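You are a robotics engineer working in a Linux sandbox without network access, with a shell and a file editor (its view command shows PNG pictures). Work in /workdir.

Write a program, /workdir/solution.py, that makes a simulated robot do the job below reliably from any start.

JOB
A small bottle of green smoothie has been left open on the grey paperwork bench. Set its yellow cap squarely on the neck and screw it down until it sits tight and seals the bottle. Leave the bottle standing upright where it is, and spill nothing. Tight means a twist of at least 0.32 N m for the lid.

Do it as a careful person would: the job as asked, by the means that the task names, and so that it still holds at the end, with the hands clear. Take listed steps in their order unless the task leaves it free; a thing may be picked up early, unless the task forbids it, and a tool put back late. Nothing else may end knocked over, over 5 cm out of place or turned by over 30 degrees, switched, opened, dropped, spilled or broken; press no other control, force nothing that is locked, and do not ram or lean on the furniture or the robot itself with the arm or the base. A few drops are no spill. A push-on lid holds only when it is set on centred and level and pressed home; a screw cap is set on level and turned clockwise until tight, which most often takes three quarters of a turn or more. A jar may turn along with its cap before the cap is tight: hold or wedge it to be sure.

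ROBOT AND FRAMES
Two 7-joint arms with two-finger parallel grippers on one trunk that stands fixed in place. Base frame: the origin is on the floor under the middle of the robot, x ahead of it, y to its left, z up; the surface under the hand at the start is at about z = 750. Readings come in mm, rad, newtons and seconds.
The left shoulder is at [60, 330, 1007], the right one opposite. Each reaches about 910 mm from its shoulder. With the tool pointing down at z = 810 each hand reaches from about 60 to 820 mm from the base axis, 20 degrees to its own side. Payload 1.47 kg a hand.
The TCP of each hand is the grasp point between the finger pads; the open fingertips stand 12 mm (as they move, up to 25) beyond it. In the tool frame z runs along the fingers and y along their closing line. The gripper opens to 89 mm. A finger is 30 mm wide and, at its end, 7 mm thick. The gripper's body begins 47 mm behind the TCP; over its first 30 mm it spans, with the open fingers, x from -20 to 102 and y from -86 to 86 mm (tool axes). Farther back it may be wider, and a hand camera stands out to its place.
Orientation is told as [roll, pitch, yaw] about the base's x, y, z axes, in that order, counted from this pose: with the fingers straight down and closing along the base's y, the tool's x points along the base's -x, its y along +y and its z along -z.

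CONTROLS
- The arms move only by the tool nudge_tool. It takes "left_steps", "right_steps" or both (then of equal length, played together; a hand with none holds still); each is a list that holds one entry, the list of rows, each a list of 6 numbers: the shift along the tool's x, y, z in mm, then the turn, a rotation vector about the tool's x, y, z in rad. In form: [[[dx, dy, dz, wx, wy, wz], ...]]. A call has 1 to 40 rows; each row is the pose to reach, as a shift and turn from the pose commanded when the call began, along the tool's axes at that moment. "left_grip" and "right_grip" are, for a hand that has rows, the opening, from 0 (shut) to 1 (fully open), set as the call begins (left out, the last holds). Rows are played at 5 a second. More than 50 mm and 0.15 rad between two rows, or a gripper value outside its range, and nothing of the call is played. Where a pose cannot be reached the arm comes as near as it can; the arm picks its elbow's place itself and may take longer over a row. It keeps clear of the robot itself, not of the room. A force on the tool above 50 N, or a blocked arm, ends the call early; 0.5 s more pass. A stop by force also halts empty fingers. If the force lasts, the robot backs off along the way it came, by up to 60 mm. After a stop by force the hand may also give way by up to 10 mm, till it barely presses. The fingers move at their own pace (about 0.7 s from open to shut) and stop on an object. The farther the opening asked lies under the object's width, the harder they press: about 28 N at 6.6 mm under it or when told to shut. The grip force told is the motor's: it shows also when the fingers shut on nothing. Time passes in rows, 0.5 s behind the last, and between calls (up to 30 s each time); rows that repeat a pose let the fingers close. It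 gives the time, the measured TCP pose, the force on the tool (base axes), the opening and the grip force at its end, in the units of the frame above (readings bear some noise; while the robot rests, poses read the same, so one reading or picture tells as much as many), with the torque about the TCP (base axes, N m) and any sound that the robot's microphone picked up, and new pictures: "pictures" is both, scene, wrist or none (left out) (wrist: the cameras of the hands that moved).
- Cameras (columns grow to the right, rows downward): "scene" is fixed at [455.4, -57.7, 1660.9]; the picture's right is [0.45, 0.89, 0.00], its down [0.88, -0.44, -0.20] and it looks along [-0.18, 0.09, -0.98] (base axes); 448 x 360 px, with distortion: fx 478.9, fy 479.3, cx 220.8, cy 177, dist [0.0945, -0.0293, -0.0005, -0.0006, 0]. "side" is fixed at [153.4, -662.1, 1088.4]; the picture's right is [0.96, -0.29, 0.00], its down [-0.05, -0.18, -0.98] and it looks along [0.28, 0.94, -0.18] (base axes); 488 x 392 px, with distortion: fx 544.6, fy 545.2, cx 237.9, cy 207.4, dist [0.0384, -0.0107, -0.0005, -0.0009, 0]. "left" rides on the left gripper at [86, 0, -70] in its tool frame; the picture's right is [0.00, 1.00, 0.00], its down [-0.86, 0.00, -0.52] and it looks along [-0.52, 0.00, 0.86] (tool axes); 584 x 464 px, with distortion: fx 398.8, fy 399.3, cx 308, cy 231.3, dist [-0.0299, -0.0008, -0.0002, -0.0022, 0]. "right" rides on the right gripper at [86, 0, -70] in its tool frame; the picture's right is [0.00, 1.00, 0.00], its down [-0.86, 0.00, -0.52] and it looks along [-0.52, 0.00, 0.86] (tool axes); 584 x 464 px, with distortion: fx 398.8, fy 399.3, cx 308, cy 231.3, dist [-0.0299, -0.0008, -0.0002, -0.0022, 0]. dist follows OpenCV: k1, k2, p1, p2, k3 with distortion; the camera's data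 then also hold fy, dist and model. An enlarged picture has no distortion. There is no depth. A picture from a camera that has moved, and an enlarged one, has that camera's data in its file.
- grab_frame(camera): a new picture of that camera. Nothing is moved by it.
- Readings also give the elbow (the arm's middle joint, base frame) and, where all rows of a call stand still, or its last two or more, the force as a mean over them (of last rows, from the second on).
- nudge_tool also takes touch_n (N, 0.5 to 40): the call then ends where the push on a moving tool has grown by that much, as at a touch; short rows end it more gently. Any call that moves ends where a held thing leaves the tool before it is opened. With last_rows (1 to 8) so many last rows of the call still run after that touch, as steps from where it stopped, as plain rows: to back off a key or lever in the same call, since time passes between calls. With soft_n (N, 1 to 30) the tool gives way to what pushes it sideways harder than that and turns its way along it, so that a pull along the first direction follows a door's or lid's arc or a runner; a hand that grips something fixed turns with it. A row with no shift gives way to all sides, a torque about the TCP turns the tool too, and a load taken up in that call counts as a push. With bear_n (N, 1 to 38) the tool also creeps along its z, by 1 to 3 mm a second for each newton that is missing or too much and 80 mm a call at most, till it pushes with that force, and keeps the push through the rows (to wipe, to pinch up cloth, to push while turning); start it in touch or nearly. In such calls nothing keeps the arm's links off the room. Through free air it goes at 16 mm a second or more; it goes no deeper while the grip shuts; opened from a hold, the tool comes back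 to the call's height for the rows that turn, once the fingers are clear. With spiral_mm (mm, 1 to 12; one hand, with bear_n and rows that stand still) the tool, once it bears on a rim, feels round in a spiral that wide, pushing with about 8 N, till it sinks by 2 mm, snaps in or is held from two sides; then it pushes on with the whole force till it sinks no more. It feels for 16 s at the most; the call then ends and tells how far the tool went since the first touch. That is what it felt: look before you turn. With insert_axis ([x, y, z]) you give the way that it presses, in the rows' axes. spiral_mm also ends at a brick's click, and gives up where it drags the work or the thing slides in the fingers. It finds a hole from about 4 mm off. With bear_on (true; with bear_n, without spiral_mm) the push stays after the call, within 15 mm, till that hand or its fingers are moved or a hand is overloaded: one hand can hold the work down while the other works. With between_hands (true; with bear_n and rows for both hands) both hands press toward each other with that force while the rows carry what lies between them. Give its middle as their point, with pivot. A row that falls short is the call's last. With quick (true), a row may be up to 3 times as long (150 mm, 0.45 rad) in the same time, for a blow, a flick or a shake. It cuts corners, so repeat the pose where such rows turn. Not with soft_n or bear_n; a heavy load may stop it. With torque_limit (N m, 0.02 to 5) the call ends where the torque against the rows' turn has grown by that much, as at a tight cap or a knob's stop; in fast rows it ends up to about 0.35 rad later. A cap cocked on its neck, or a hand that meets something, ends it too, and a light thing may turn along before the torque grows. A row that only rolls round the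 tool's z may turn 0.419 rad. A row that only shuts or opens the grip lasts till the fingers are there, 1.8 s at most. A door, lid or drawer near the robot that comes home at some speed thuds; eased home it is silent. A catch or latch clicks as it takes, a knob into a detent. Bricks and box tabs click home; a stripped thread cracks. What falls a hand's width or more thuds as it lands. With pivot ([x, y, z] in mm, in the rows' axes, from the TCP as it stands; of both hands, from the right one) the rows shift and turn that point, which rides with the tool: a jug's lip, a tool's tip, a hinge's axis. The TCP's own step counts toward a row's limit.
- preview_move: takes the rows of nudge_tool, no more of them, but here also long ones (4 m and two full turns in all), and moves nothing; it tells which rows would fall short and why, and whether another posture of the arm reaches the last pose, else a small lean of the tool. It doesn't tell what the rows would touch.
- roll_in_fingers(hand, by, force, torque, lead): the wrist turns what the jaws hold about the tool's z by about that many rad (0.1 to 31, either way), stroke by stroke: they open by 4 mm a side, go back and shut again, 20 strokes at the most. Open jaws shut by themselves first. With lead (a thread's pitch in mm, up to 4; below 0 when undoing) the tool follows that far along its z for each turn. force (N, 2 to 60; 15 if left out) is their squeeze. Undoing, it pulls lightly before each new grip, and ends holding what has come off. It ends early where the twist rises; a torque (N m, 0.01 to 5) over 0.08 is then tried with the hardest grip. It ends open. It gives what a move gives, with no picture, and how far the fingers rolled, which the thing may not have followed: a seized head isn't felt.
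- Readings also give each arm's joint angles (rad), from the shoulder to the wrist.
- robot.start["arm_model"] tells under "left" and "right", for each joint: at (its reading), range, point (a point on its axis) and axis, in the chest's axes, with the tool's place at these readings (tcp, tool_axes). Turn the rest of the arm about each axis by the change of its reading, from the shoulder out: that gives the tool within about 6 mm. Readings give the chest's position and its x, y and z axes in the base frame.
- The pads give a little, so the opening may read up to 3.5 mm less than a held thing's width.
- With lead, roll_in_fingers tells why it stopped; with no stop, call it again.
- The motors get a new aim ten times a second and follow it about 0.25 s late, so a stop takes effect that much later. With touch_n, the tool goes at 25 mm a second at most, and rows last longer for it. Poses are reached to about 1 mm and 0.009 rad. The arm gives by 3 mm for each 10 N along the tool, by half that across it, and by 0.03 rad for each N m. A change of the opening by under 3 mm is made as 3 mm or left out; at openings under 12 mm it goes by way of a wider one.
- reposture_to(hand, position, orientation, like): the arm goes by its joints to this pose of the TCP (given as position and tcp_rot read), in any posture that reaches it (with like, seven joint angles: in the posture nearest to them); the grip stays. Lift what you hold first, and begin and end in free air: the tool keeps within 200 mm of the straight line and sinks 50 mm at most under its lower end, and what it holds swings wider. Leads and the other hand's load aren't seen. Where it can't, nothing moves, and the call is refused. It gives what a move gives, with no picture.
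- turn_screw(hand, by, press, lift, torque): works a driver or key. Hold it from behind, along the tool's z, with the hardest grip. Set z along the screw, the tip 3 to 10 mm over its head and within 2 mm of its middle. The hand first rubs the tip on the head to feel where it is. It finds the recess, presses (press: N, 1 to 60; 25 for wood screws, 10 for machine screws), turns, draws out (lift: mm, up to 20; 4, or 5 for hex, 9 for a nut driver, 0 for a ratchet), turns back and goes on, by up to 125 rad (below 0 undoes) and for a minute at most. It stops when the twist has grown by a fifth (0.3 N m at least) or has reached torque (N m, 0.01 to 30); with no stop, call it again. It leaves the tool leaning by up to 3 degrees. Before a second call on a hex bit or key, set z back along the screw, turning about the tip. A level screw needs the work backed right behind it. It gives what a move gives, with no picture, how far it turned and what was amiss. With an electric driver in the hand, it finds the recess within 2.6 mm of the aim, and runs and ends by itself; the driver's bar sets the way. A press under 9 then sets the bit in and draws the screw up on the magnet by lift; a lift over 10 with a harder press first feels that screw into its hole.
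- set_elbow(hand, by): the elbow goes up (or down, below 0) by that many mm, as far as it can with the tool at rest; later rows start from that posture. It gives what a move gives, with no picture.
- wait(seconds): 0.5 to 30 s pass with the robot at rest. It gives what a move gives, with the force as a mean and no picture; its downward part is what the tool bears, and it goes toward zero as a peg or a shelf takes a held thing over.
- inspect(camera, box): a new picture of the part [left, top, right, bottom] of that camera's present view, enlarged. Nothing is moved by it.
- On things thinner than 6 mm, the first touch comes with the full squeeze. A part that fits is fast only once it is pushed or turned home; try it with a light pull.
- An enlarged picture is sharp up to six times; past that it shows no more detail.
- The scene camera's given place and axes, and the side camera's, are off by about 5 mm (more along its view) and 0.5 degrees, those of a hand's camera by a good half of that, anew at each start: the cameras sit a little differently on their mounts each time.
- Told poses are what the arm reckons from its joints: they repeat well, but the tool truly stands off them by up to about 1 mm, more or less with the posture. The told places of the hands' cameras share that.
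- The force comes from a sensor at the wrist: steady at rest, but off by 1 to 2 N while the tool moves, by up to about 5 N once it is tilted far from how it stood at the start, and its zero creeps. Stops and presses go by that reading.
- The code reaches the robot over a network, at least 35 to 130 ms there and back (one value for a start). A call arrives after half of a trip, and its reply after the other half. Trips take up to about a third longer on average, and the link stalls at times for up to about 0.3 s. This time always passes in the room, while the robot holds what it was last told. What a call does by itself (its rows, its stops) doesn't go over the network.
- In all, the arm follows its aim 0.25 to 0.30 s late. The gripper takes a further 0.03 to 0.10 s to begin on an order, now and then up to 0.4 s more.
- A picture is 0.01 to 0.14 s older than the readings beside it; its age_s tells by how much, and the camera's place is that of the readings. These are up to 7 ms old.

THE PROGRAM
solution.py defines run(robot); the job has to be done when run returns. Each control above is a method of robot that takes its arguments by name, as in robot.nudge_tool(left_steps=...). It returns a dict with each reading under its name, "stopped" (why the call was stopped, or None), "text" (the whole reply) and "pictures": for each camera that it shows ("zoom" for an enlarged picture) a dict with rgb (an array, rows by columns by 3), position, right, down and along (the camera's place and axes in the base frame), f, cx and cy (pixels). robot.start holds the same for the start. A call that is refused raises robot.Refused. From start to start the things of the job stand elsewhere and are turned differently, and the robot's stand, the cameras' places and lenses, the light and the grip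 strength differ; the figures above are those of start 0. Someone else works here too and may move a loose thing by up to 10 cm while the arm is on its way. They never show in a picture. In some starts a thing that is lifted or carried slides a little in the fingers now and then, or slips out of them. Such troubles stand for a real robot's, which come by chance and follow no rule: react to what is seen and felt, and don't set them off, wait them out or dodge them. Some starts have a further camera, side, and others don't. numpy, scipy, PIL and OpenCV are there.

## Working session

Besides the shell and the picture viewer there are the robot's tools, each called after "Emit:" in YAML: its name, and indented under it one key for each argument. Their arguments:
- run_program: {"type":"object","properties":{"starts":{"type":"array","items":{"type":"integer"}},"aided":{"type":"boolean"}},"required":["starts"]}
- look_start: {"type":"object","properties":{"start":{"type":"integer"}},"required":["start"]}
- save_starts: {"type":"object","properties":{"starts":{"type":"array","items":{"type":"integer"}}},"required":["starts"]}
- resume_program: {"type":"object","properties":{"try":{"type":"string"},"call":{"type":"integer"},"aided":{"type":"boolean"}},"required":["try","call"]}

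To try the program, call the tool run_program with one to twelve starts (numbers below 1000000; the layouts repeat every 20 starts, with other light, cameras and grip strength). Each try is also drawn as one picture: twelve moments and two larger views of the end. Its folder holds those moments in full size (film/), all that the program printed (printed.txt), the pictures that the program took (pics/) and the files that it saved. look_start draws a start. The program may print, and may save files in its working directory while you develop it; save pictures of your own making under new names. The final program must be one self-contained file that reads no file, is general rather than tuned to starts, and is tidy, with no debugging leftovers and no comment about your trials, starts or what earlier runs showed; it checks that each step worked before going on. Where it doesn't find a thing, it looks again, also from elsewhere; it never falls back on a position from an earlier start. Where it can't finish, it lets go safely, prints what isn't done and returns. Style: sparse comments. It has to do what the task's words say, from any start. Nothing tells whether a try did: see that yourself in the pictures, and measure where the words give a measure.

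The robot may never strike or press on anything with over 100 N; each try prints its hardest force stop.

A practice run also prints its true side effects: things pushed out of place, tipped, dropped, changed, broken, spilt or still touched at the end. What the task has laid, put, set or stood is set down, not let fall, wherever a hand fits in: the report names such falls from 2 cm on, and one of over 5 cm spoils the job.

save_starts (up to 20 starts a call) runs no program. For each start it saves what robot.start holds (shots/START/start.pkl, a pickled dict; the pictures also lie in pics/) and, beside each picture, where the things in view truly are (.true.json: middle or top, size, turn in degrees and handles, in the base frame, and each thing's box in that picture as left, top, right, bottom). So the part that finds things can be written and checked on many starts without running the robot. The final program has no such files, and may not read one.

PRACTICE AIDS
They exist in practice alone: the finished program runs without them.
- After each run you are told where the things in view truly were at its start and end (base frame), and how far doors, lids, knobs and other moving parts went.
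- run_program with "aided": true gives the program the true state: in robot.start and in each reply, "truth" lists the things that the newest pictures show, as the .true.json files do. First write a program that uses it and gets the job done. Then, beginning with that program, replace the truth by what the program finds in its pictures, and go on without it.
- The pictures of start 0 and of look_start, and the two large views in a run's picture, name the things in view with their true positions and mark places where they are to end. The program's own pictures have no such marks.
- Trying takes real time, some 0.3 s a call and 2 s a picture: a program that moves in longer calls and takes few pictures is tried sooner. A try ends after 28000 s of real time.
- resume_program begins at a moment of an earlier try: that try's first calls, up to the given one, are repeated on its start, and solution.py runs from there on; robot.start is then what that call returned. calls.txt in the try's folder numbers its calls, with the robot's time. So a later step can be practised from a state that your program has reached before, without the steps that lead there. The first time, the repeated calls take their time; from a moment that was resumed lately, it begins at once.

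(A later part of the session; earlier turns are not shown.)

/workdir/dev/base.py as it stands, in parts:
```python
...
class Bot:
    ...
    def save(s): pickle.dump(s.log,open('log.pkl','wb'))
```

Emit:
run_program:
  starts: [74,76,78,63,65,67,68,69,70,72,94,96]

```text
start 74: the program ran to its end; ended at 98 s after 81 calls; force stops 0; side effects: none; picture: runs/037_start74/film.png
truly, at the start (base frame, mm): smoothie bottle middle [381.0, 17.0, 824.0], turned -46.0 degrees; lid middle [390.0, -60.0, 757.0], turned 180.0 degrees; set of invoices middle [575.0, -280.0, 756.0], turned -90.0 degrees; set of invoices middle [575.0, -280.0, 752.0], turned -92.0 degrees; set of order forms middle [575.0, -110.0, 752.0], turned -88.0 degrees; printing calculator power switch middle [709.0, -87.0, 787.0], turned to -12.0 degrees (shut -12.0, open 12.0); training certificate middle [575.0, 230.0, 750.0], its own corners [[474.0, 309.0, 751.0], [467.0, 161.0, 750.0], [676.0, 151.0, 750.0], [684.0, 299.0, 750.0]], 100% lying open; set of contract pages middle [575.0, 60.0, 752.0], turned -92.0 degrees
truly, at the end (base frame, mm): smoothie bottle middle [382.0, 16.0, 824.0], turned -45.0 degrees; lid middle [382.0, 16.0, 894.0], turned -96.0 degrees; set of contract pages middle [575.0, 60.0, 752.0], turned -92.0 degrees; training certificate middle [575.0, 230.0, 750.0], its own corners [[474.0, 309.0, 751.0], [467.0, 161.0, 750.0], [676.0, 151.0, 750.0], [684.0, 299.0, 750.0]], 100% lying open; set of order forms middle [575.0, -110.0, 752.0], turned -88.0 degrees; printing calculator zero key middle [705.0, 35.0, 785.0], slid to -0.0 (shut 0.0, open 2.0); printing calculator total key middle [705.0, 10.0, 785.0], slid to -0.0 (shut 0.0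, open 2.0); set of invoices middle [575.0, -280.0, 756.0], turned -90.0 degrees; set of invoices middle [575.0, -280.0, 752.0], turned -92.0 degrees; label printer print key middle [783.0, 147.0, 838.0], slid to -0.0 (shut 0.0, open 2.0); training certificate middle [575.0, 395.0, 750.0], its own corners [[469.0, 466.0, 750.0], [472.0, 318.0, 750.0], [682.0, 323.0, 750.0], [678.0, 471.0, 751.0]], 100% lying open
truly, parts that move: printing calculator power switch turns from -12 (shut) to 12 (open) degrees: -12 at the start, -12 to -12 on the way, -12 at the end; printing calculator zero key slides from 0 (shut) to 2 (open) mm: -0 at the start, -0 to -0 on the way, -0 at the end; printing calculator total key slides from 0 (shut) to 2 (open) mm: -0 at the start, -0 to -0 on the way, -0 at the end; label printer print key slides from 0 (shut) to 2 (open) mm: -0 at the start, -0 to -0 on the way, -0 at the end; printing calculator one key slides from 0 (shut) to 2 (open) mm: -0 at the start, -0 to -0 on the way, -0 at the end; printing calculator two key slides from 0 (shut) to 2 (open) mm: -0 at the start, -0 to -0 on the way, -0 at the end; printing calculator four key slides from 0 (shut) to 2 (open) mm: -0 at the start, -0 to -0 on the way, -0 at the end; printing calculator three key slides from 0 (shut) to 2 (open) mm: -0 at the start, -0 to -0 on the way, -0 at the end
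The cap is screwed tight at 0.50 N m.

start 76: the program ran to its end; ended at 97 s after 78 calls; force stops 0; side effects: none; picture: runs/037_start76/film.png
truly, at the start (base frame, mm): smoothie bottle middle [386.0, 184.0, 824.0], turned 46.0 degrees; lid middle [490.0, -10.0, 757.0], turned 180.0 degrees; set of order forms middle [675.0, -60.0, 752.0], turned -88.0 degrees; set of invoices middle [675.0, -230.0, 756.0], turned -90.0 degrees; set of invoices middle [675.0, -230.0, 752.0], turned -92.0 degrees; set of contract pages middle [675.0, 110.0, 752.0], turned -92.0 degrees; printing calculator power switch middle [809.0, -37.0, 787.0], turned to -12.0 degrees (shut -12.0, open 12.0)
truly, at the end (base frame, mm): smoothie bottle middle [386.0, 184.0, 824.0], turned 46.0 degrees; lid middle [386.0, 184.0, 894.0], turned -80.0 degrees; training certificate middle [675.0, 280.0, 750.0], its own corners [[574.0, 359.0, 751.0], [567.0, 211.0, 750.0], [776.0, 201.0, 750.0], [784.0, 348.0, 750.0]], 100% lying open; training certificate middle [675.0, 445.0, 750.0], its own corners [[569.0, 516.0, 750.0], [572.0, 368.0, 750.0], [782.0, 373.0, 750.0], [778.0, 521.0, 751.0]], 100% lying open; set of contract pages middle [675.0, 110.0, 752.0], turned -92.0 degrees; set of order forms middle [675.0, -60.0, 752.0], turned -88.0 degrees; pencil middle [672.0, 590.0, 753.0], turned -179.0 degrees
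truly, parts that move: printing calculator power switch turns from -12 (shut) to 12 (open) degrees: -12 at the start, -12 to -12 on the way, -12 at the end; printing calculator zero key slides from 0 (shut) to 2 (open) mm: -0 at the start, -0 to -0 on the way, -0 at the end; printing calculator total key slides from 0 (shut) to 2 (open) mm: -0 at the start, -0 to -0 on the way, -0 at the end
The cap is screwed tight at 0.49 N m.

start 78: the program ran to its end; ended at 94 s after 78 calls; force stops 0; side effects: none; picture: runs/037_start78/film.png
truly, at the start (base frame, mm): smoothie bottle middle [497.0, 119.0, 824.0], turned 23.0 degrees; lid middle [490.0, -10.0, 757.0], turned 180.0 degrees; set of order forms middle [675.0, -60.0, 752.0], turned -88.0 degrees; set of invoices middle [675.0, -230.0, 756.0], turned -90.0 degrees; set of invoices middle [675.0, -230.0, 752.0], turned -92.0 degrees; set of contract pages middle [675.0, 110.0, 752.0], turned -92.0 degrees; printing calculator power switch middle [809.0, -37.0, 787.0], turned to -12.0 degrees (shut -12.0, open 12.0)
truly, at the end (base frame, mm): smoothie bottle middle [495.0, 118.0, 824.0], turned 22.0 degrees; lid middle [495.0, 118.0, 894.0], turned -80.0 degrees; training certificate middle [675.0, 280.0, 750.0], its own corners [[574.0, 359.0, 751.0], [567.0, 211.0, 750.0], [776.0, 201.0, 750.0], [784.0, 348.0, 750.0]], 100% lying open; set of contract pages middle [675.0, 110.0, 752.0], turned -92.0 degrees; set of order forms middle [675.0, -60.0, 752.0], turned -88.0 degrees; training certificate middle [675.0, 445.0, 750.0], its own corners [[569.0, 516.0, 750.0], [572.0, 368.0, 750.0], [782.0, 373.0, 750.0], [778.0, 521.0, 751.0]], 100% lying open; printing calculator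 zero key middle [805.0, 85.0, 785.0], slid to -0.0 (shut 0.0, open 2.0); printing calculator total key middle [805.0, 60.0, 785.0], slid to -0.0 (shut 0.0, open 2.0); set of invoices middle [675.0, -230.0, 756.0], turned -90.0 degrees; set of invoices middle [675.0, -230.0, 752.0], turned -92.0 degrees
truly, parts that move: printing calculator power switch turns from -12 (shut) to 12 (open) degrees: -12 at the start, -12 to -12 on the way, -12 at the end; label printer print key slides from 0 (shut) to 2 (open) mm: -0 at the start, -0 to -0 on the way, -0 at the end; printing calculator zero key slides from 0 (shut) to 2 (open) mm: -0 at the start, -0 to -0 on the way, -0 at the end; printing calculator total key slides from 0 (shut) to 2 (open) mm: -0 at the start, -0 to -0 on the way, -0 at the end; printing calculator one key slides from 0 (shut) to 2 (open) mm: -0 at the start, -0 to -0 on the way, -0 at the end; printing calculator two key slides from 0 (shut) to 2 (open) mm: -0 at the start, -0 to -0 on the way, -0 at the end; printing calculator four key slides from 0 (shut) to 2 (open) mm: -0 at the start, -0 to -0 on the way, -0 at the end; printing calculator three key slides from 0 (shut) to 2 (open) mm: -0 at the start, -0 to -0 on the way, -0 at the end
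The cap is screwed tight at 0.48 N m.

start 63: the program ran to its end; ended at 91 s after 77 calls; force stops 0; side effects: none; picture: runs/037_start63/film.png
truly, at the start (base frame, mm): smoothie bottle middle [435.0, 79.0, 824.0], turned -53.0 degrees; lid middle [440.0, -60.0, 757.0], turned -180.0 degrees; training certificate middle [625.0, 230.0, 750.0], its own corners [[524.0, 309.0, 751.0], [517.0, 161.0, 750.0], [726.0, 151.0, 750.0], [733.0, 299.0, 750.0]], 100% lying open; set of contract pages middle [625.0, 60.0, 752.0], turned -92.0 degrees; training certificate middle [625.0, 395.0, 750.0], its own corners [[518.0, 467.0, 750.0], [522.0, 319.0, 750.0], [732.0, 323.0, 750.0], [728.0, 471.0, 751.0]], 100% lying open; set of order forms middle [625.0, -110.0, 752.0], turned -88.0 degrees
truly, at the end (base frame, mm): smoothie bottle middle [432.0, 79.0, 824.0], turned -56.0 degrees; lid middle [432.0, 79.0, 894.0], turned -80.0 degrees; training certificate middle [625.0, 230.0, 750.0], its own corners [[524.0, 309.0, 751.0], [517.0, 161.0, 750.0], [726.0, 151.0, 750.0], [733.0, 299.0, 750.0]], 100% lying open; set of contract pages middle [625.0, 60.0, 752.0], turned -92.0 degrees; training certificate middle [625.0, 395.0, 750.0], its own corners [[518.0, 467.0, 750.0], [522.0, 319.0, 750.0], [732.0, 323.0, 750.0], [728.0, 471.0, 751.0]], 100% lying open; set of order forms middle [625.0, -110.0, 752.0], turned -88.0 degrees; printing calculator zero key middle [755.0, 35.0, 785.0], slid to -0.0 (shut 0.0, open 2.0); printing calculator total key middle [755.0, 10.0, 785.0], slid to -0.0 (shut 0.0, open 2.0); label printer print key middle [833.0, 147.0, 838.0], slid to -0.0 (shut 0.0, open 2.0); printing calculator one key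 middle [780.0, 35.0, 785.0], slid to -0.0 (shut 0.0, open 2.0); printing calculator power switch middle [759.0, -87.0, 787.0], turned to -12.0 degrees (shut -12.0, open 12.0); set of invoices middle [625.0, -280.0, 756.0], turned -90.0 degrees; set of invoices middle [625.0, -280.0, 752.0], turned -92.0 degrees; printing calculator two key middle [780.0, 10.0, 785.0], slid to -0.0 (shut 0.0, open 2.0); printing calculator plus key middle [780.0, -40.0, 785.0], slid to -0.0 (shut 0.0, open 2.0); printing calculator three key middle [780.0, -15.0, 785.0], slid to -0.0 (shut 0.0, open 2.0)
truly, parts that move: label printer print key slides from 0 (shut) to 2 (open) mm: -0 at the start, -0 to -0 on the way, -0 at the end; printing calculator zero key slides from 0 (shut) to 2 (open) mm: -0 at the start, -0 to -0 on the way, -0 at the end; printing calculator total key slides from 0 (shut) to 2 (open) mm: -0 at the start, -0 to -0 on the way, -0 at the end; printing calculator one key slides from 0 (shut) to 2 (open) mm: -0 at the start, -0 to -0 on the way, -0 at the end; printing calculator two key slides from 0 (shut) to 2 (open) mm: -0 at the start, -0 to -0 on the way, -0 at the end; printing calculator four key slides from 0 (shut) to 2 (open) mm: -0 at the start, -0 to -0 on the way, -0 at the end; printing calculator three key slides from 0 (shut) to 2 (open) mm: -0 at the start, -0 to -0 on the way, -0 at the end; printing calculator five key slides from 0 (shut) to 2 (open) mm: -0 at the start, -0 to -0 on the way, -0 at the end
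The cap is screwed tight at 0.50 N m.

start 65: the program ran to its end; ended at 101 s after 79 calls; force stops 0; side effects: none; picture: runs/037_start65/film.png
truly, at the start (base frame, mm): smoothie bottle middle [493.0, -16.0, 824.0], turned 124.0 degrees; lid middle [490.0, -110.0, 757.0], turned 180.0 degrees; set of invoices middle [675.0, -330.0, 756.0], turned -90.0 degrees; set of invoices middle [675.0, -330.0, 752.0], turned -92.0 degrees; training certificate middle [675.0, 180.0, 750.0], its own corners [[574.0, 259.0, 751.0], [567.0, 111.0, 750.0], [776.0, 101.0, 750.0], [784.0, 248.0, 750.0]], 100% lying open; set of order forms middle [675.0, -160.0, 752.0], turned -88.0 degrees; set of contract pages middle [675.0, 10.0, 752.0], turned -92.0 degrees
truly, at the end (base frame, mm): smoothie bottle middle [496.0, -17.0, 824.0], turned 127.0 degrees; lid middle [496.0, -17.0, 894.0], turned -83.0 degrees; set of contract pages middle [675.0, 10.0, 752.0], turned -92.0 degrees; training certificate middle [675.0, 180.0, 750.0], its own corners [[574.0, 259.0, 751.0], [567.0, 111.0, 750.0], [776.0, 101.0, 750.0], [784.0, 248.0, 750.0]], 100% lying open; set of order forms middle [675.0, -160.0, 752.0], turned -88.0 degrees; printing calculator zero key middle [805.0, -15.0, 785.0], slid to -0.0 (shut 0.0, open 2.0); training certificate middle [675.0, 345.0, 750.0], its own corners [[569.0, 416.0, 750.0], [572.0, 268.0, 750.0], [782.0, 273.0, 750.0], [778.0, 421.0, 751.0]], 100% lying open; printing calculator total key middle [805.0, -40.0, 785.0], slid to -0.0 (shut 0.0, open 2.0); set of invoices middle [675.0, -330.0, 756.0], turned -90.0 degrees; set of invoices middle [675.0, -330.0, 752.0], turned -92.0 degrees; printing calculator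 one key middle [830.0, -15.0, 785.0], slid to -0.0 (shut 0.0, open 2.0); printing calculator power switch middle [809.0, -137.0, 787.0], turned to -12.0 degrees (shut -12.0, open 12.0); label printer print key middle [883.0, 97.0, 838.0], slid to -0.0 (shut 0.0, open 2.0); printing calculator two key middle [830.0, -40.0, 785.0], slid to -0.0 (shut 0.0, open 2.0); printing calculator three key middle [830.0, -65.0, 785.0], slid to -0.0 (shut 0.0, open 2.0); printing calculator four key middle [855.0, -15.0, 785.0], slid to -0.0 (shut 0.0, open 2.0)
truly, parts that move: printing calculator zero key slides from 0 (shut) to 2 (open) mm: -0 at the start, -0 to -0 on the way, -0 at the end; label printer print key slides from 0 (shut) to 2 (open) mm: -0 at the start, -0 to -0 on the way, -0 at the end; printing calculator total key slides from 0 (shut) to 2 (open) mm: -0 at the start, -0 to -0 on the way, -0 at the end; printing calculator one key slides from 0 (shut) to 2 (open) mm: -0 at the start, -0 to -0 on the way, -0 at the end; printing calculator two key slides from 0 (shut) to 2 (open) mm: -0 at the start, -0 to -0 on the way, -0 at the end; printing calculator four key slides from 0 (shut) to 2 (open) mm: -0 at the start, -0 to -0 on the way, -0 at the end; printing calculator three key slides from 0 (shut) to 2 (open) mm: -0 at the start, -0 to -0 on the way, -0 at the end; printing calculator five key slides from 0 (shut) to 2 (open) mm: -0 at the start, -0 to -0 on the way, -0 at the end
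The cap is screwed tight at 0.54 N m.

start 67: the program ran to its end; ended at 92 s after 77 calls; force stops 0; side effects: none; picture: runs/037_start67/film.png
truly, at the start (base frame, mm): smoothie bottle middle [377.0, 83.0, 824.0], turned -34.0 degrees; lid middle [440.0, -60.0, 757.0], turned 180.0 degrees; training certificate middle [625.0, 230.0, 750.0], its own corners [[524.0, 309.0, 751.0], [517.0, 161.0, 750.0], [726.0, 151.0, 750.0], [734.0, 298.0, 750.0]], 100% lying open; set of contract pages middle [625.0, 60.0, 752.0], turned -92.0 degrees; training certificate middle [625.0, 395.0, 750.0], its own corners [[519.0, 466.0, 750.0], [522.0, 318.0, 750.0], [732.0, 323.0, 750.0], [728.0, 471.0, 751.0]], 100% lying open; set of order forms middle [625.0, -110.0, 752.0], turned -88.0 degrees
truly, at the end (base frame, mm): smoothie bottle middle [379.0, 81.0, 824.0], turned -34.0 degrees; lid middle [379.0, 81.0, 894.0], turned -74.0 degrees; training certificate middle [625.0, 230.0, 750.0], its own corners [[524.0, 309.0, 751.0], [517.0, 161.0, 750.0], [726.0, 151.0, 750.0], [734.0, 298.0, 750.0]], 100% lying open; set of contract pages middle [625.0, 60.0, 752.0], turned -92.0 degrees; training certificate middle [625.0, 395.0, 750.0], its own corners [[519.0, 466.0, 750.0], [522.0, 318.0, 750.0], [732.0, 323.0, 750.0], [728.0, 471.0, 751.0]], 100% lying open; set of order forms middle [625.0, -110.0, 752.0], turned -88.0 degrees; printing calculator zero key middle [755.0, 35.0, 785.0], slid to -0.0 (shut 0.0, open 2.0); printing calculator total key middle [755.0, 10.0, 785.0], slid to -0.0 (shut 0.0, open 2.0); printing calculator one key middle [780.0, 35.0, 785.0], slid to -0.0 (shut 0.0, open 2.0); set of invoices middle [625.0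, -280.0, 756.0], turned -90.0 degrees; set of invoices middle [625.0, -280.0, 752.0], turned -92.0 degrees
truly, parts that move: printing calculator zero key slides from 0 (shut) to 2 (open) mm: -0 at the start, -0 to -0 on the way, -0 at the end; label printer print key slides from 0 (shut) to 2 (open) mm: -0 at the start, -0 to -0 on the way, -0 at the end; printing calculator total key slides from 0 (shut) to 2 (open) mm: -0 at the start, -0 to -0 on the way, -0 at the end; printing calculator one key slides from 0 (shut) to 2 (open) mm: -0 at the start, -0 to -0 on the way, -0 at the end; printing calculator two key slides from 0 (shut) to 2 (open) mm: -0 at the start, -0 to -0 on the way, -0 at the end; printing calculator four key slides from 0 (shut) to 2 (open) mm: -0 at the start, -0 to -0 on the way, -0 at the end; printing calculator three key slides from 0 (shut) to 2 (open) mm: -0 at the start, -0 to -0 on the way, -0 at the end; printing calculator five key slides from 0 (shut) to 2 (open) mm: -0 at the start, -0 to -0 on the way, -0 at the end
The cap is screwed tight at 0.49 N m.

start 68: the program ran to its end; ended at 94 s after 78 calls; force stops 0; side effects: none; picture: runs/037_start68/film.png
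truly, at the start (base frame, mm): smoothie bottle middle [443.0, 46.0, 824.0], turned -151.0 degrees; lid middle [440.0, -60.0, 757.0], turned 180.0 degrees; set of order forms middle [625.0, -110.0, 752.0], turned -88.0 degrees; set of invoices middle [625.0, -280.0, 756.0], turned -90.0 degrees; set of contract pages middle [625.0, 60.0, 752.0], turned -92.0 degrees; set of invoices middle [625.0, -280.0, 752.0], turned -92.0 degrees
truly, at the end (base frame, mm): smoothie bottle middle [443.0, 45.0, 824.0], turned -150.0 degrees; lid middle [443.0, 45.0, 894.0], turned -80.0 degrees; training certificate middle [625.0, 230.0, 750.0], its own corners [[524.0, 309.0, 751.0], [517.0, 161.0, 750.0], [726.0, 151.0, 750.0], [734.0, 298.0, 750.0]], 100% lying open; set of contract pages middle [625.0, 60.0, 752.0], turned -92.0 degrees; set of order forms middle [625.0, -110.0, 752.0], turned -88.0 degrees; training certificate middle [625.0, 395.0, 750.0], its own corners [[519.0, 466.0, 750.0], [522.0, 318.0, 750.0], [732.0, 323.0, 750.0], [728.0, 471.0, 751.0]], 100% lying open; printing calculator zero key middle [755.0, 35.0, 785.0], slid to -0.0 (shut 0.0, open 2.0); printing calculator total key middle [755.0, 10.0, 785.0], slid to -0.0 (shut 0.0, open 2.0); set of invoices middle [625.0, -280.0, 756.0], turned -90.0 degrees; printing calculator one key middle [780.0, 35.0, 785.0], slid to -0.0 (shut 0.0, open 2.0); set of invoices middle [625.0, -280.0, 752.0], turned -92.0 degrees; printing calculator two key middle [780.0, 10.0, 785.0], slid to -0.0 (shut 0.0, open 2.0); printing calculator power switch middle [759.0, -87.0, 787.0], turned to -12.0 degrees (shut -12.0, open 12.0); printing calculator three key middle [780.0, -15.0, 785.0], slid to -0.0 (shut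 0.0, open 2.0); printing calculator plus key middle [780.0, -40.0, 785.0], slid to -0.0 (shut 0.0, open 2.0)
truly, parts that move: label printer print key slides from 0 (shut) to 2 (open) mm: -0 at the start, -0 to -0 on the way, -0 at the end; printing calculator zero key slides from 0 (shut) to 2 (open) mm: -0 at the start, -0 to -0 on the way, -0 at the end; printing calculator total key slides from 0 (shut) to 2 (open) mm: -0 at the start, -0 to -0 on the way, -0 at the end; printing calculator one key slides from 0 (shut) to 2 (open) mm: -0 at the start, -0 to -0 on the way, -0 at the end; printing calculator two key slides from 0 (shut) to 2 (open) mm: -0 at the start, -0 to -0 on the way, -0 at the end; printing calculator four key slides from 0 (shut) to 2 (open) mm: -0 at the start, -0 to -0 on the way, -0 at the end; printing calculator three key slides from 0 (shut) to 2 (open) mm: -0 at the start, -0 to -0 on the way, -0 at the end; printing calculator five key slides from 0 (shut) to 2 (open) mm: -0 at the start, -0 to -0 on the way, -0 at the end
The cap is screwed tight at 0.49 N m.

start 69: the program ran to its end; ended at 117 s after 91 calls; force stops 0; side effects: none; picture: runs/037_start69/film.png
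truly, at the start (base frame, mm): smoothie bottle middle [491.0, 79.0, 824.0], turned 137.0 degrees; lid middle [490.0, -60.0, 757.0], turned 180.0 degrees; training certificate middle [675.0, 230.0, 750.0], its own corners [[574.0, 309.0, 751.0], [567.0, 161.0, 750.0], [776.0, 151.0, 750.0], [784.0, 298.0, 750.0]], 100% lying open; set of contract pages middle [675.0, 60.0, 752.0], turned -92.0 degrees
truly, at the end (base frame, mm): smoothie bottle middle [492.0, 82.0, 824.0], turned 129.0 degrees; lid middle [492.0, 82.0, 894.0], turned -93.0 degrees; training certificate middle [675.0, 230.0, 750.0], its own corners [[574.0, 309.0, 751.0], [567.0, 161.0, 750.0], [776.0, 151.0, 750.0], [784.0, 298.0, 750.0]], 100% lying open; set of contract pages middle [675.0, 60.0, 752.0], turned -92.0 degrees; set of order forms middle [675.0, -110.0, 752.0], turned -88.0 degrees; training certificate middle [675.0, 395.0, 750.0], its own corners [[569.0, 466.0, 750.0], [572.0, 318.0, 750.0], [782.0, 323.0, 750.0], [778.0, 471.0, 751.0]], 100% lying open; printing calculator total key middle [805.0, 10.0, 785.0], slid to -0.0 (shut 0.0, open 2.0); printing calculator power switch middle [809.0, -87.0, 787.0], turned to -12.0 degrees (shut -12.0, open 12.0); set of invoices middle [675.0, -280.0, 756.0], turned -90.0 degrees; set of invoices middle [675.0, -280.0, 752.0], turned -92.0 degrees; printing calculator plus key middle [830.0, -40.0, 785.0], slid to -0.0 (shut 0.0, open 2.0); printing calculator three key middle [830.0, -15.0, 785.0], slid to -0.0 (shut 0.0, open 2.0); printing calculator two key middle [830.0, 10.0, 785.0], slid to -0.0 (shut 0.0, open 2.0); printing calculator times key middle [855.0, -40.0, 785.0], slid to -0.0 (shut 0.0, open 2.0); printing calculator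 six key middle [855.0, -15.0, 785.0], slid to -0.0 (shut 0.0, open 2.0); printing calculator five key middle [855.0, 10.0, 785.0], slid to -0.0 (shut 0.0, open 2.0)
truly, parts that move: label printer print key slides from 0 (shut) to 2 (open) mm: -0 at the start, -0 to -0 on the way, -0 at the end; printing calculator zero key slides from 0 (shut) to 2 (open) mm: -0 at the start, -0 to -0 on the way, -0 at the end; printing calculator total key slides from 0 (shut) to 2 (open) mm: -0 at the start, -0 to -0 on the way, -0 at the end; printing calculator one key slides from 0 (shut) to 2 (open) mm: -0 at the start, -0 to -0 on the way, -0 at the end; printing calculator two key slides from 0 (shut) to 2 (open) mm: -0 at the start, -0 to -0 on the way, -0 at the end; printing calculator four key slides from 0 (shut) to 2 (open) mm: -0 at the start, -0 to -0 on the way, -0 at the end; printing calculator three key slides from 0 (shut) to 2 (open) mm: -0 at the start, -0 to -0 on the way, -0 at the end; printing calculator five key slides from 0 (shut) to 2 (open) mm: -0 at the start, -0 to -0 on the way, -0 at the end
Setback: the cap is not tight yet.
The cap is screwed tight at 0.48 N m.

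start 70: the program ran to its end; ended at 100 s after 77 calls; force stops 0; side effects: none; picture: runs/037_start70/film.png
truly, at the start (base frame, mm): smoothie bottle middle [353.0, 42.0, 824.0], turned 6.0 degrees; training certificate middle [575.0, 180.0, 750.0], its own corners [[474.0, 259.0, 751.0], [467.0, 111.0, 750.0], [676.0, 101.0, 750.0], [683.0, 249.0, 750.0]], 100% lying open; set of contract pages middle [575.0, 10.0, 752.0], turned -92.0 degrees; training certificate middle [575.0, 345.0, 750.0], its own corners [[468.0, 417.0, 750.0], [472.0, 269.0, 750.0], [682.0, 273.0, 750.0], [678.0, 421.0, 751.0]], 100% lying open; lid middle [390.0, -110.0, 757.0], turned -180.0 degrees; label printer print key middle [783.0, 97.0, 838.0], slid to -0.0 (shut 0.0, open 2.0); printing calculator zero key middle [705.0, -15.0, 785.0], slid to -0.0 (shut 0.0, open 2.0); printing calculator total key middle [705.0, -40.0, 785.0], slid to -0.0 (shut 0.0, open 2.0); printing calculator one key middle [730.0, -15.0, 785.0], slid to -0.0 (shut 0.0, open 2.0); set of order forms middle [575.0, -160.0, 752.0], turned -88.0 degrees
truly, at the end (base frame, mm): smoothie bottle middle [352.0, 42.0, 824.0], turned 5.0 degrees; lid middle [352.0, 42.0, 894.0], turned -80.0 degrees; training certificate middle [575.0, 180.0, 750.0], its own corners [[474.0, 259.0, 751.0], [467.0, 111.0, 750.0], [676.0, 101.0, 750.0], [683.0, 249.0, 750.0]], 100% lying open; set of contract pages middle [575.0, 10.0, 752.0], turned -92.0 degrees; training certificate middle [575.0, 345.0, 750.0], its own corners [[468.0, 417.0, 750.0], [472.0, 269.0, 750.0], [682.0, 273.0, 750.0], [678.0, 421.0, 751.0]], 100% lying open; set of order forms middle [575.0, -160.0, 752.0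], turned -88.0 degrees; set of invoices middle [575.0, -330.0, 756.0], turned -90.0 degrees; set of invoices middle [575.0, -330.0, 752.0], turned -92.0 degrees
truly, parts that move: label printer print key slides from 0 (shut) to 2 (open) mm: -0 at the start, -0 to -0 on the way, -0 at the end; printing calculator zero key slides from 0 (shut) to 2 (open) mm: -0 at the start, -0 to -0 on the way, -0 at the end; printing calculator total key slides from 0 (shut) to 2 (open) mm: -0 at the start, -0 to -0 on the way, -0 at the end; printing calculator one key slides from 0 (shut) to 2 (open) mm: -0 at the start, -0 to -0 on the way, -0 at the end; printing calculator two key slides from 0 (shut) to 2 (open) mm: -0 at the start, -0 to -0 on the way, -0 at the end; printing calculator four key slides from 0 (shut) to 2 (open) mm: -0 at the start, -0 to -0 on the way, -0 at the end; printing calculator three key slides from 0 (shut) to 2 (open) mm: -0 at the start, -0 to -0 on the way, -0 at the end; printing calculator five key slides from 0 (shut) to 2 (open) mm: -0 at the start, -0 to -0 on the way, -0 at the end
The cap is screwed tight at 0.50 N m.

start 72: the program ran to its end; ended at 101 s after 80 calls; force stops 0; side effects: none; picture: runs/037_start72/film.png
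truly, at the start (base frame, mm): smoothie bottle middle [491.0, 32.0, 824.0], turned -8.0 degrees; lid middle [490.0, -60.0, 757.0], turned 180.0 degrees; set of order forms middle [675.0, -110.0, 752.0], turned -88.0 degrees; set of invoices middle [675.0, -280.0, 756.0], turned -90.0 degrees; set of invoices middle [675.0, -280.0, 752.0], turned -92.0 degrees; training certificate middle [675.0, 230.0, 750.0], its own corners [[574.0, 309.0, 751.0], [567.0, 161.0, 750.0], [776.0, 151.0, 750.0], [784.0, 298.0, 750.0]], 100% lying open; set of contract pages middle [675.0, 60.0, 752.0], turned -92.0 degrees; training certificate middle [675.0, 395.0, 750.0], its own corners [[569.0, 466.0, 750.0], [572.0, 318.0, 750.0], [782.0, 323.0, 750.0], [778.0, 471.0, 751.0]], 100% lying open
truly, at the end (base frame, mm): smoothie bottle middle [489.0, 31.0, 824.0], turned -9.0 degrees; lid middle [489.0, 31.0, 894.0], turned -84.0 degrees; set of contract pages middle [675.0, 60.0, 752.0], turned -92.0 degrees; training certificate middle [675.0, 230.0, 750.0], its own corners [[574.0, 309.0, 751.0], [567.0, 161.0, 750.0], [776.0, 151.0, 750.0], [784.0, 298.0, 750.0]], 100% lying open; set of order forms middle [675.0, -110.0, 752.0], turned -88.0 degrees; printing calculator zero key middle [805.0, 35.0, 785.0], slid to -0.0 (shut 0.0, open 2.0); set of invoices middle [675.0, -280.0, 756.0], turned -90.0 degrees; printing calculator total key middle [805.0, 10.0, 785.0], slid to -0.0 (shut 0.0, open 2.0); training certificate middle [675.0, 395.0, 750.0], its own corners [[569.0, 466.0, 750.0], [572.0, 318.0, 750.0], [782.0, 323.0, 750.0], [778.0, 471.0, 751.0]], 100% lying open; set of invoices middle [675.0, -280.0, 752.0], turned -92.0 degrees; printing calculator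 one key middle [830.0, 35.0, 785.0], slid to -0.0 (shut 0.0, open 2.0); printing calculator power switch middle [809.0, -87.0, 787.0], turned to -12.0 degrees (shut -12.0, open 12.0); printing calculator two key middle [830.0, 10.0, 785.0], slid to -0.0 (shut 0.0, open 2.0); label printer print key middle [883.0, 147.0, 838.0], slid to -0.0 (shut 0.0, open 2.0); printing calculator four key middle [855.0, 35.0, 785.0], slid to -0.0 (shut 0.0, open 2.0); printing calculator five key middle [855.0, 10.0, 785.0], slid to -0.0 (shut 0.0, open 2.0)
truly, parts that move: printing calculator zero key slides from 0 (shut) to 2 (open) mm: -0 at the start, -0 to -0 on the way, -0 at the end; label printer print key slides from 0 (shut) to 2 (open) mm: -0 at the start, -0 to -0 on the way, -0 at the end; printing calculator total key slides from 0 (shut) to 2 (open) mm: -0 at the start, -0 to -0 on the way, -0 at the end; printing calculator one key slides from 0 (shut) to 2 (open) mm: -0 at the start, -0 to -0 on the way, -0 at the end; printing calculator two key slides from 0 (shut) to 2 (open) mm: -0 at the start, -0 to -0 on the way, -0 at the end; printing calculator four key slides from 0 (shut) to 2 (open) mm: -0 at the start, -0 to -0 on the way, -0 at the end; printing calculator three key slides from 0 (shut) to 2 (open) mm: -0 at the start, -0 to -0 on the way, -0 at the end; printing calculator five key slides from 0 (shut) to 2 (open) mm: -0 at the start, -0 to -0 on the way, -0 at the end
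The cap is screwed tight at 0.57 N m.

start 94: the program ran to its end; ended at 98 s after 79 calls; force stops 0; side effects: none; picture: runs/037_start94/film.png
truly, at the start (base frame, mm): smoothie bottle middle [381.0, 17.0, 824.0], turned -46.0 degrees; lid middle [390.0, -60.0, 757.0], turned -180.0 degrees; set of contract pages middle [575.0, 60.0, 752.0], turned -92.0 degrees; training certificate middle [575.0, 230.0, 750.0], its own corners [[474.0, 309.0, 751.0], [467.0, 161.0, 750.0], [676.0, 151.0, 750.0], [683.0, 299.0, 750.0]], 100% lying open; set of order forms middle [575.0, -110.0, 752.0], turned -88.0 degrees; set of invoices middle [575.0, -280.0, 756.0], turned -90.0 degrees; set of invoices middle [575.0, -280.0, 752.0], turned -92.0 degrees
truly, at the end (base frame, mm): smoothie bottle middle [380.0, 17.0, 824.0], turned -46.0 degrees; lid middle [380.0, 17.0, 894.0], turned -80.0 degrees; set of contract pages middle [575.0, 60.0, 752.0], turned -92.0 degrees; training certificate middle [575.0, 230.0, 750.0], its own corners [[474.0, 309.0, 751.0], [467.0, 161.0, 750.0], [676.0, 151.0, 750.0], [683.0, 299.0, 750.0]], 100% lying open; set of order forms middle [575.0, -110.0, 752.0], turned -88.0 degrees; printing calculator zero key middle [705.0, 35.0, 785.0], slid to -0.0 (shut 0.0, open 2.0); printing calculator total key middle [705.0, 10.0, 785.0], slid to -0.0 (shut 0.0, open 2.0); printing calculator one key middle [730.0, 35.0, 785.0], slid to -0.0 (shut 0.0, open 2.0); set of invoices middle [575.0, -280.0, 756.0], turned -90.0 degrees; set of invoices middle [575.0, -280.0, 752.0], turned -92.0 degrees; printing calculator two key middle [730.0, 10.0, 785.0], slid to -0.0 (shut 0.0, open 2.0); training certificate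 middle [575.0, 395.0, 750.0], its own corners [[468.0, 467.0, 750.0], [472.0, 319.0, 750.0], [682.0, 323.0, 750.0], [678.0, 471.0, 751.0]], 100% lying open; printing calculator three key middle [730.0, -15.0, 785.0], slid to -0.0 (shut 0.0, open 2.0); printing calculator plus key middle [730.0, -40.0, 785.0], slid to -0.0 (shut 0.0, open 2.0); printing calculator power switch middle [709.0, -87.0, 787.0], turned to -12.0 degrees (shut -12.0, open 12.0)
truly, parts that move: printing calculator zero key slides from 0 (shut) to 2 (open) mm: -0 at the start, -0 to -0 on the way, -0 at the end; label printer print key slides from 0 (shut) to 2 (open) mm: -0 at the start, -0 to -0 on the way, -0 at the end; printing calculator total key slides from 0 (shut) to 2 (open) mm: -0 at the start, -0 to -0 on the way, -0 at the end; printing calculator one key slides from 0 (shut) to 2 (open) mm: -0 at the start, -0 to -0 on the way, -0 at the end; printing calculator two key slides from 0 (shut) to 2 (open) mm: -0 at the start, -0 to -0 on the way, -0 at the end; printing calculator four key slides from 0 (shut) to 2 (open) mm: -0 at the start, -0 to -0 on the way, -0 at the end; printing calculator three key slides from 0 (shut) to 2 (open) mm: -0 at the start, -0 to -0 on the way, -0 at the end; printing calculator five key slides from 0 (shut) to 2 (open) mm: -0 at the start, -0 to -0 on the way, -0 at the end
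The cap is screwed tight at 0.49 N m.

start 96: the program ran to its end; ended at 101 s after 78 calls; force stops 0; side effects: none; picture: runs/037_start96/film.png
truly, at the start (base frame, mm): smoothie bottle middle [386.0, 184.0, 824.0], turned 46.0 degrees; training certificate middle [675.0, 445.0, 750.0], its own corners [[568.0, 517.0, 750.0], [572.0, 369.0, 750.0], [782.0, 373.0, 750.0], [778.0, 521.0, 751.0]], 100% lying open; lid middle [490.0, -10.0, 757.0], turned -180.0 degrees; training certificate middle [675.0, 280.0, 750.0], its own corners [[574.0, 359.0, 751.0], [567.0, 211.0, 750.0], [776.0, 201.0, 750.0], [783.0, 349.0, 750.0]], 100% lying open; pencil middle [672.0, 590.0, 753.0], turned -179.0 degrees; pencil middle [672.0, 620.0, 753.0], turned 178.0 degrees; pencil middle [672.0, 650.0, 753.0], turned -176.0 degrees; set of order forms middle [675.0, -60.0, 752.0], turned -88.0 degrees
truly, at the end (base frame, mm): smoothie bottle middle [385.0, 184.0, 824.0], turned 45.0 degrees; lid middle [385.0, 184.0, 894.0], turned -104.0 degrees; training certificate middle [675.0, 280.0, 750.0], its own corners [[574.0, 359.0, 751.0], [567.0, 211.0, 750.0], [776.0, 201.0, 750.0], [783.0, 349.0, 750.0]], 100% lying open; training certificate middle [675.0, 445.0, 750.0], its own corners [[568.0, 517.0, 750.0], [572.0, 369.0, 750.0], [782.0, 373.0, 750.0], [778.0, 521.0, 751.0]], 100% lying open; set of contract pages middle [675.0, 110.0, 752.0], turned -92.0 degrees; set of order forms middle [675.0, -60.0, 752.0], turned -88.0 degrees
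truly, parts that move: printing calculator zero key slides from 0 (shut) to 2 (open) mm: -0 at the start, -0 to -0 on the way, -0 at the end; printing calculator total key slides from 0 (shut) to 2 (open) mm: -0 at the start, -0 to -0 on the way, -0 at the end; label printer print key slides from 0 (shut) to 2 (open) mm: -0 at the start, -0 to -0 on the way, -0 at the end
The cap is screwed tight at 0.51 N m.
```

```bash
cd /workdir; cmp solution.py dev/final_c.py && echo "solution.py is the tested build"; python3 - <<'E'
from PIL import Image, ImageDraw
import glob,os
ds=sorted(glob.glob('runs/037_start*'))
W,H=292,232
im=Image.new('RGB',(W*4,H*3))
for i,d in enumerate(ds):
    f=sorted(glob.glob(d+'/pics/*_right.png'))[-1]
    t=Image.open(f).convert('RGB').resize((W,H))
    ImageDraw.Draw(t).text((4,4),d[-2:],fill=(255,0,0))
    im.paste(t,((i%4)*W,(i//4)*H))
im.save('dev/m37.png')
E
sed -n '48,91p' runs/037_start69/calls.txt | tr '\n' ';'
```

```text
solution.py is the tested build
48 57.3 s nudge_tool;49 57.6 s grab_frame;50 58.9 s nudge_tool;51 60.4 s nudge_tool;52 62.1 s nudge_tool;53 63.5 s nudge_tool;54 65.0 s nudge_tool;55 66.4 s nudge_tool;56 67.8 s nudge_tool;57 69.3 s nudge_tool;58 70.7 s nudge_tool;59 72.2 s nudge_tool;60 73.6 s nudge_tool;61 75.0 s nudge_tool;62 76.5 s nudge_tool;63 77.9 s nudge_tool;64 79.4 s nudge_tool;65 80.8 s nudge_tool;66 82.3 s nudge_tool;67 83.8 s nudge_tool;68 85.3 s nudge_tool;69 86.7 s nudge_tool;70 88.6 s nudge_tool;71 89.8 s nudge_tool;72 90.8 s nudge_tool;73 91.7 s nudge_tool;74 91.8 s grab_frame;75 93.3 s nudge_tool;76 94.1 s nudge_tool;77 97.6 s nudge_tool;78 97.7 s grab_frame;79 99.4 s nudge_tool;80 100.8 s nudge_tool;81 102.5 s nudge_tool;82 103.9 s nudge_tool;83 105.3 s nudge_tool;84 107.2 s nudge_tool;85 108.4 s nudge_tool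;86 109.2 s nudge_tool;87 110.9 s nudge_tool;88 112.7 s nudge_tool;89 114.4 s nudge_tool;90 114.5 s grab_frame;91 116.5 s nudge_tool;
```

View /workdir/dev/m37.png

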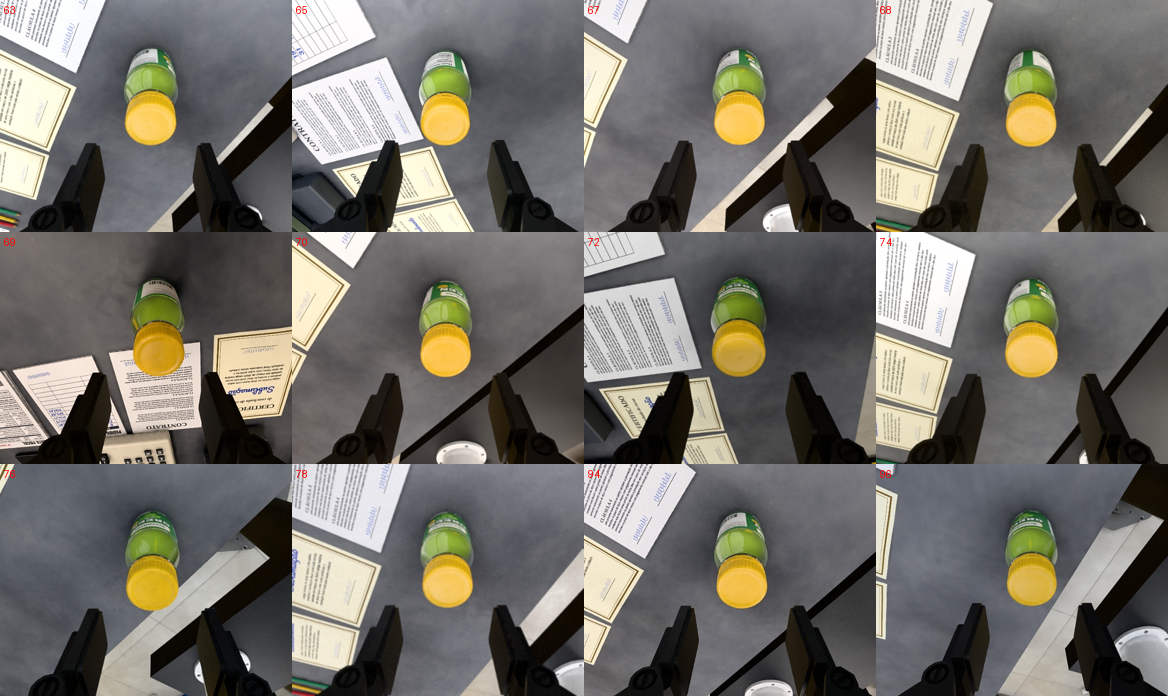

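View /workdir/runs/037_start69/film.png

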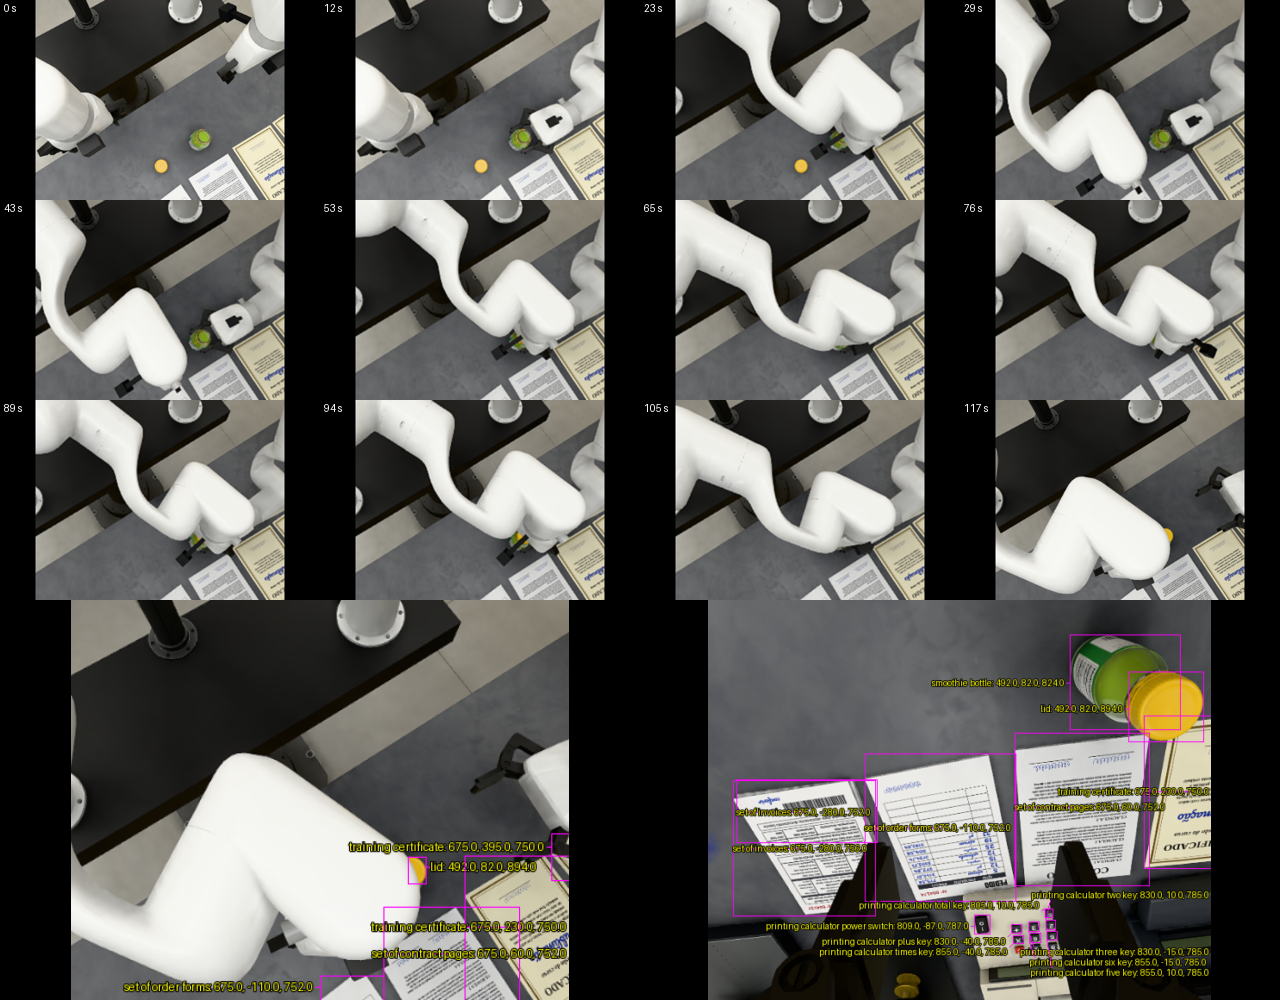

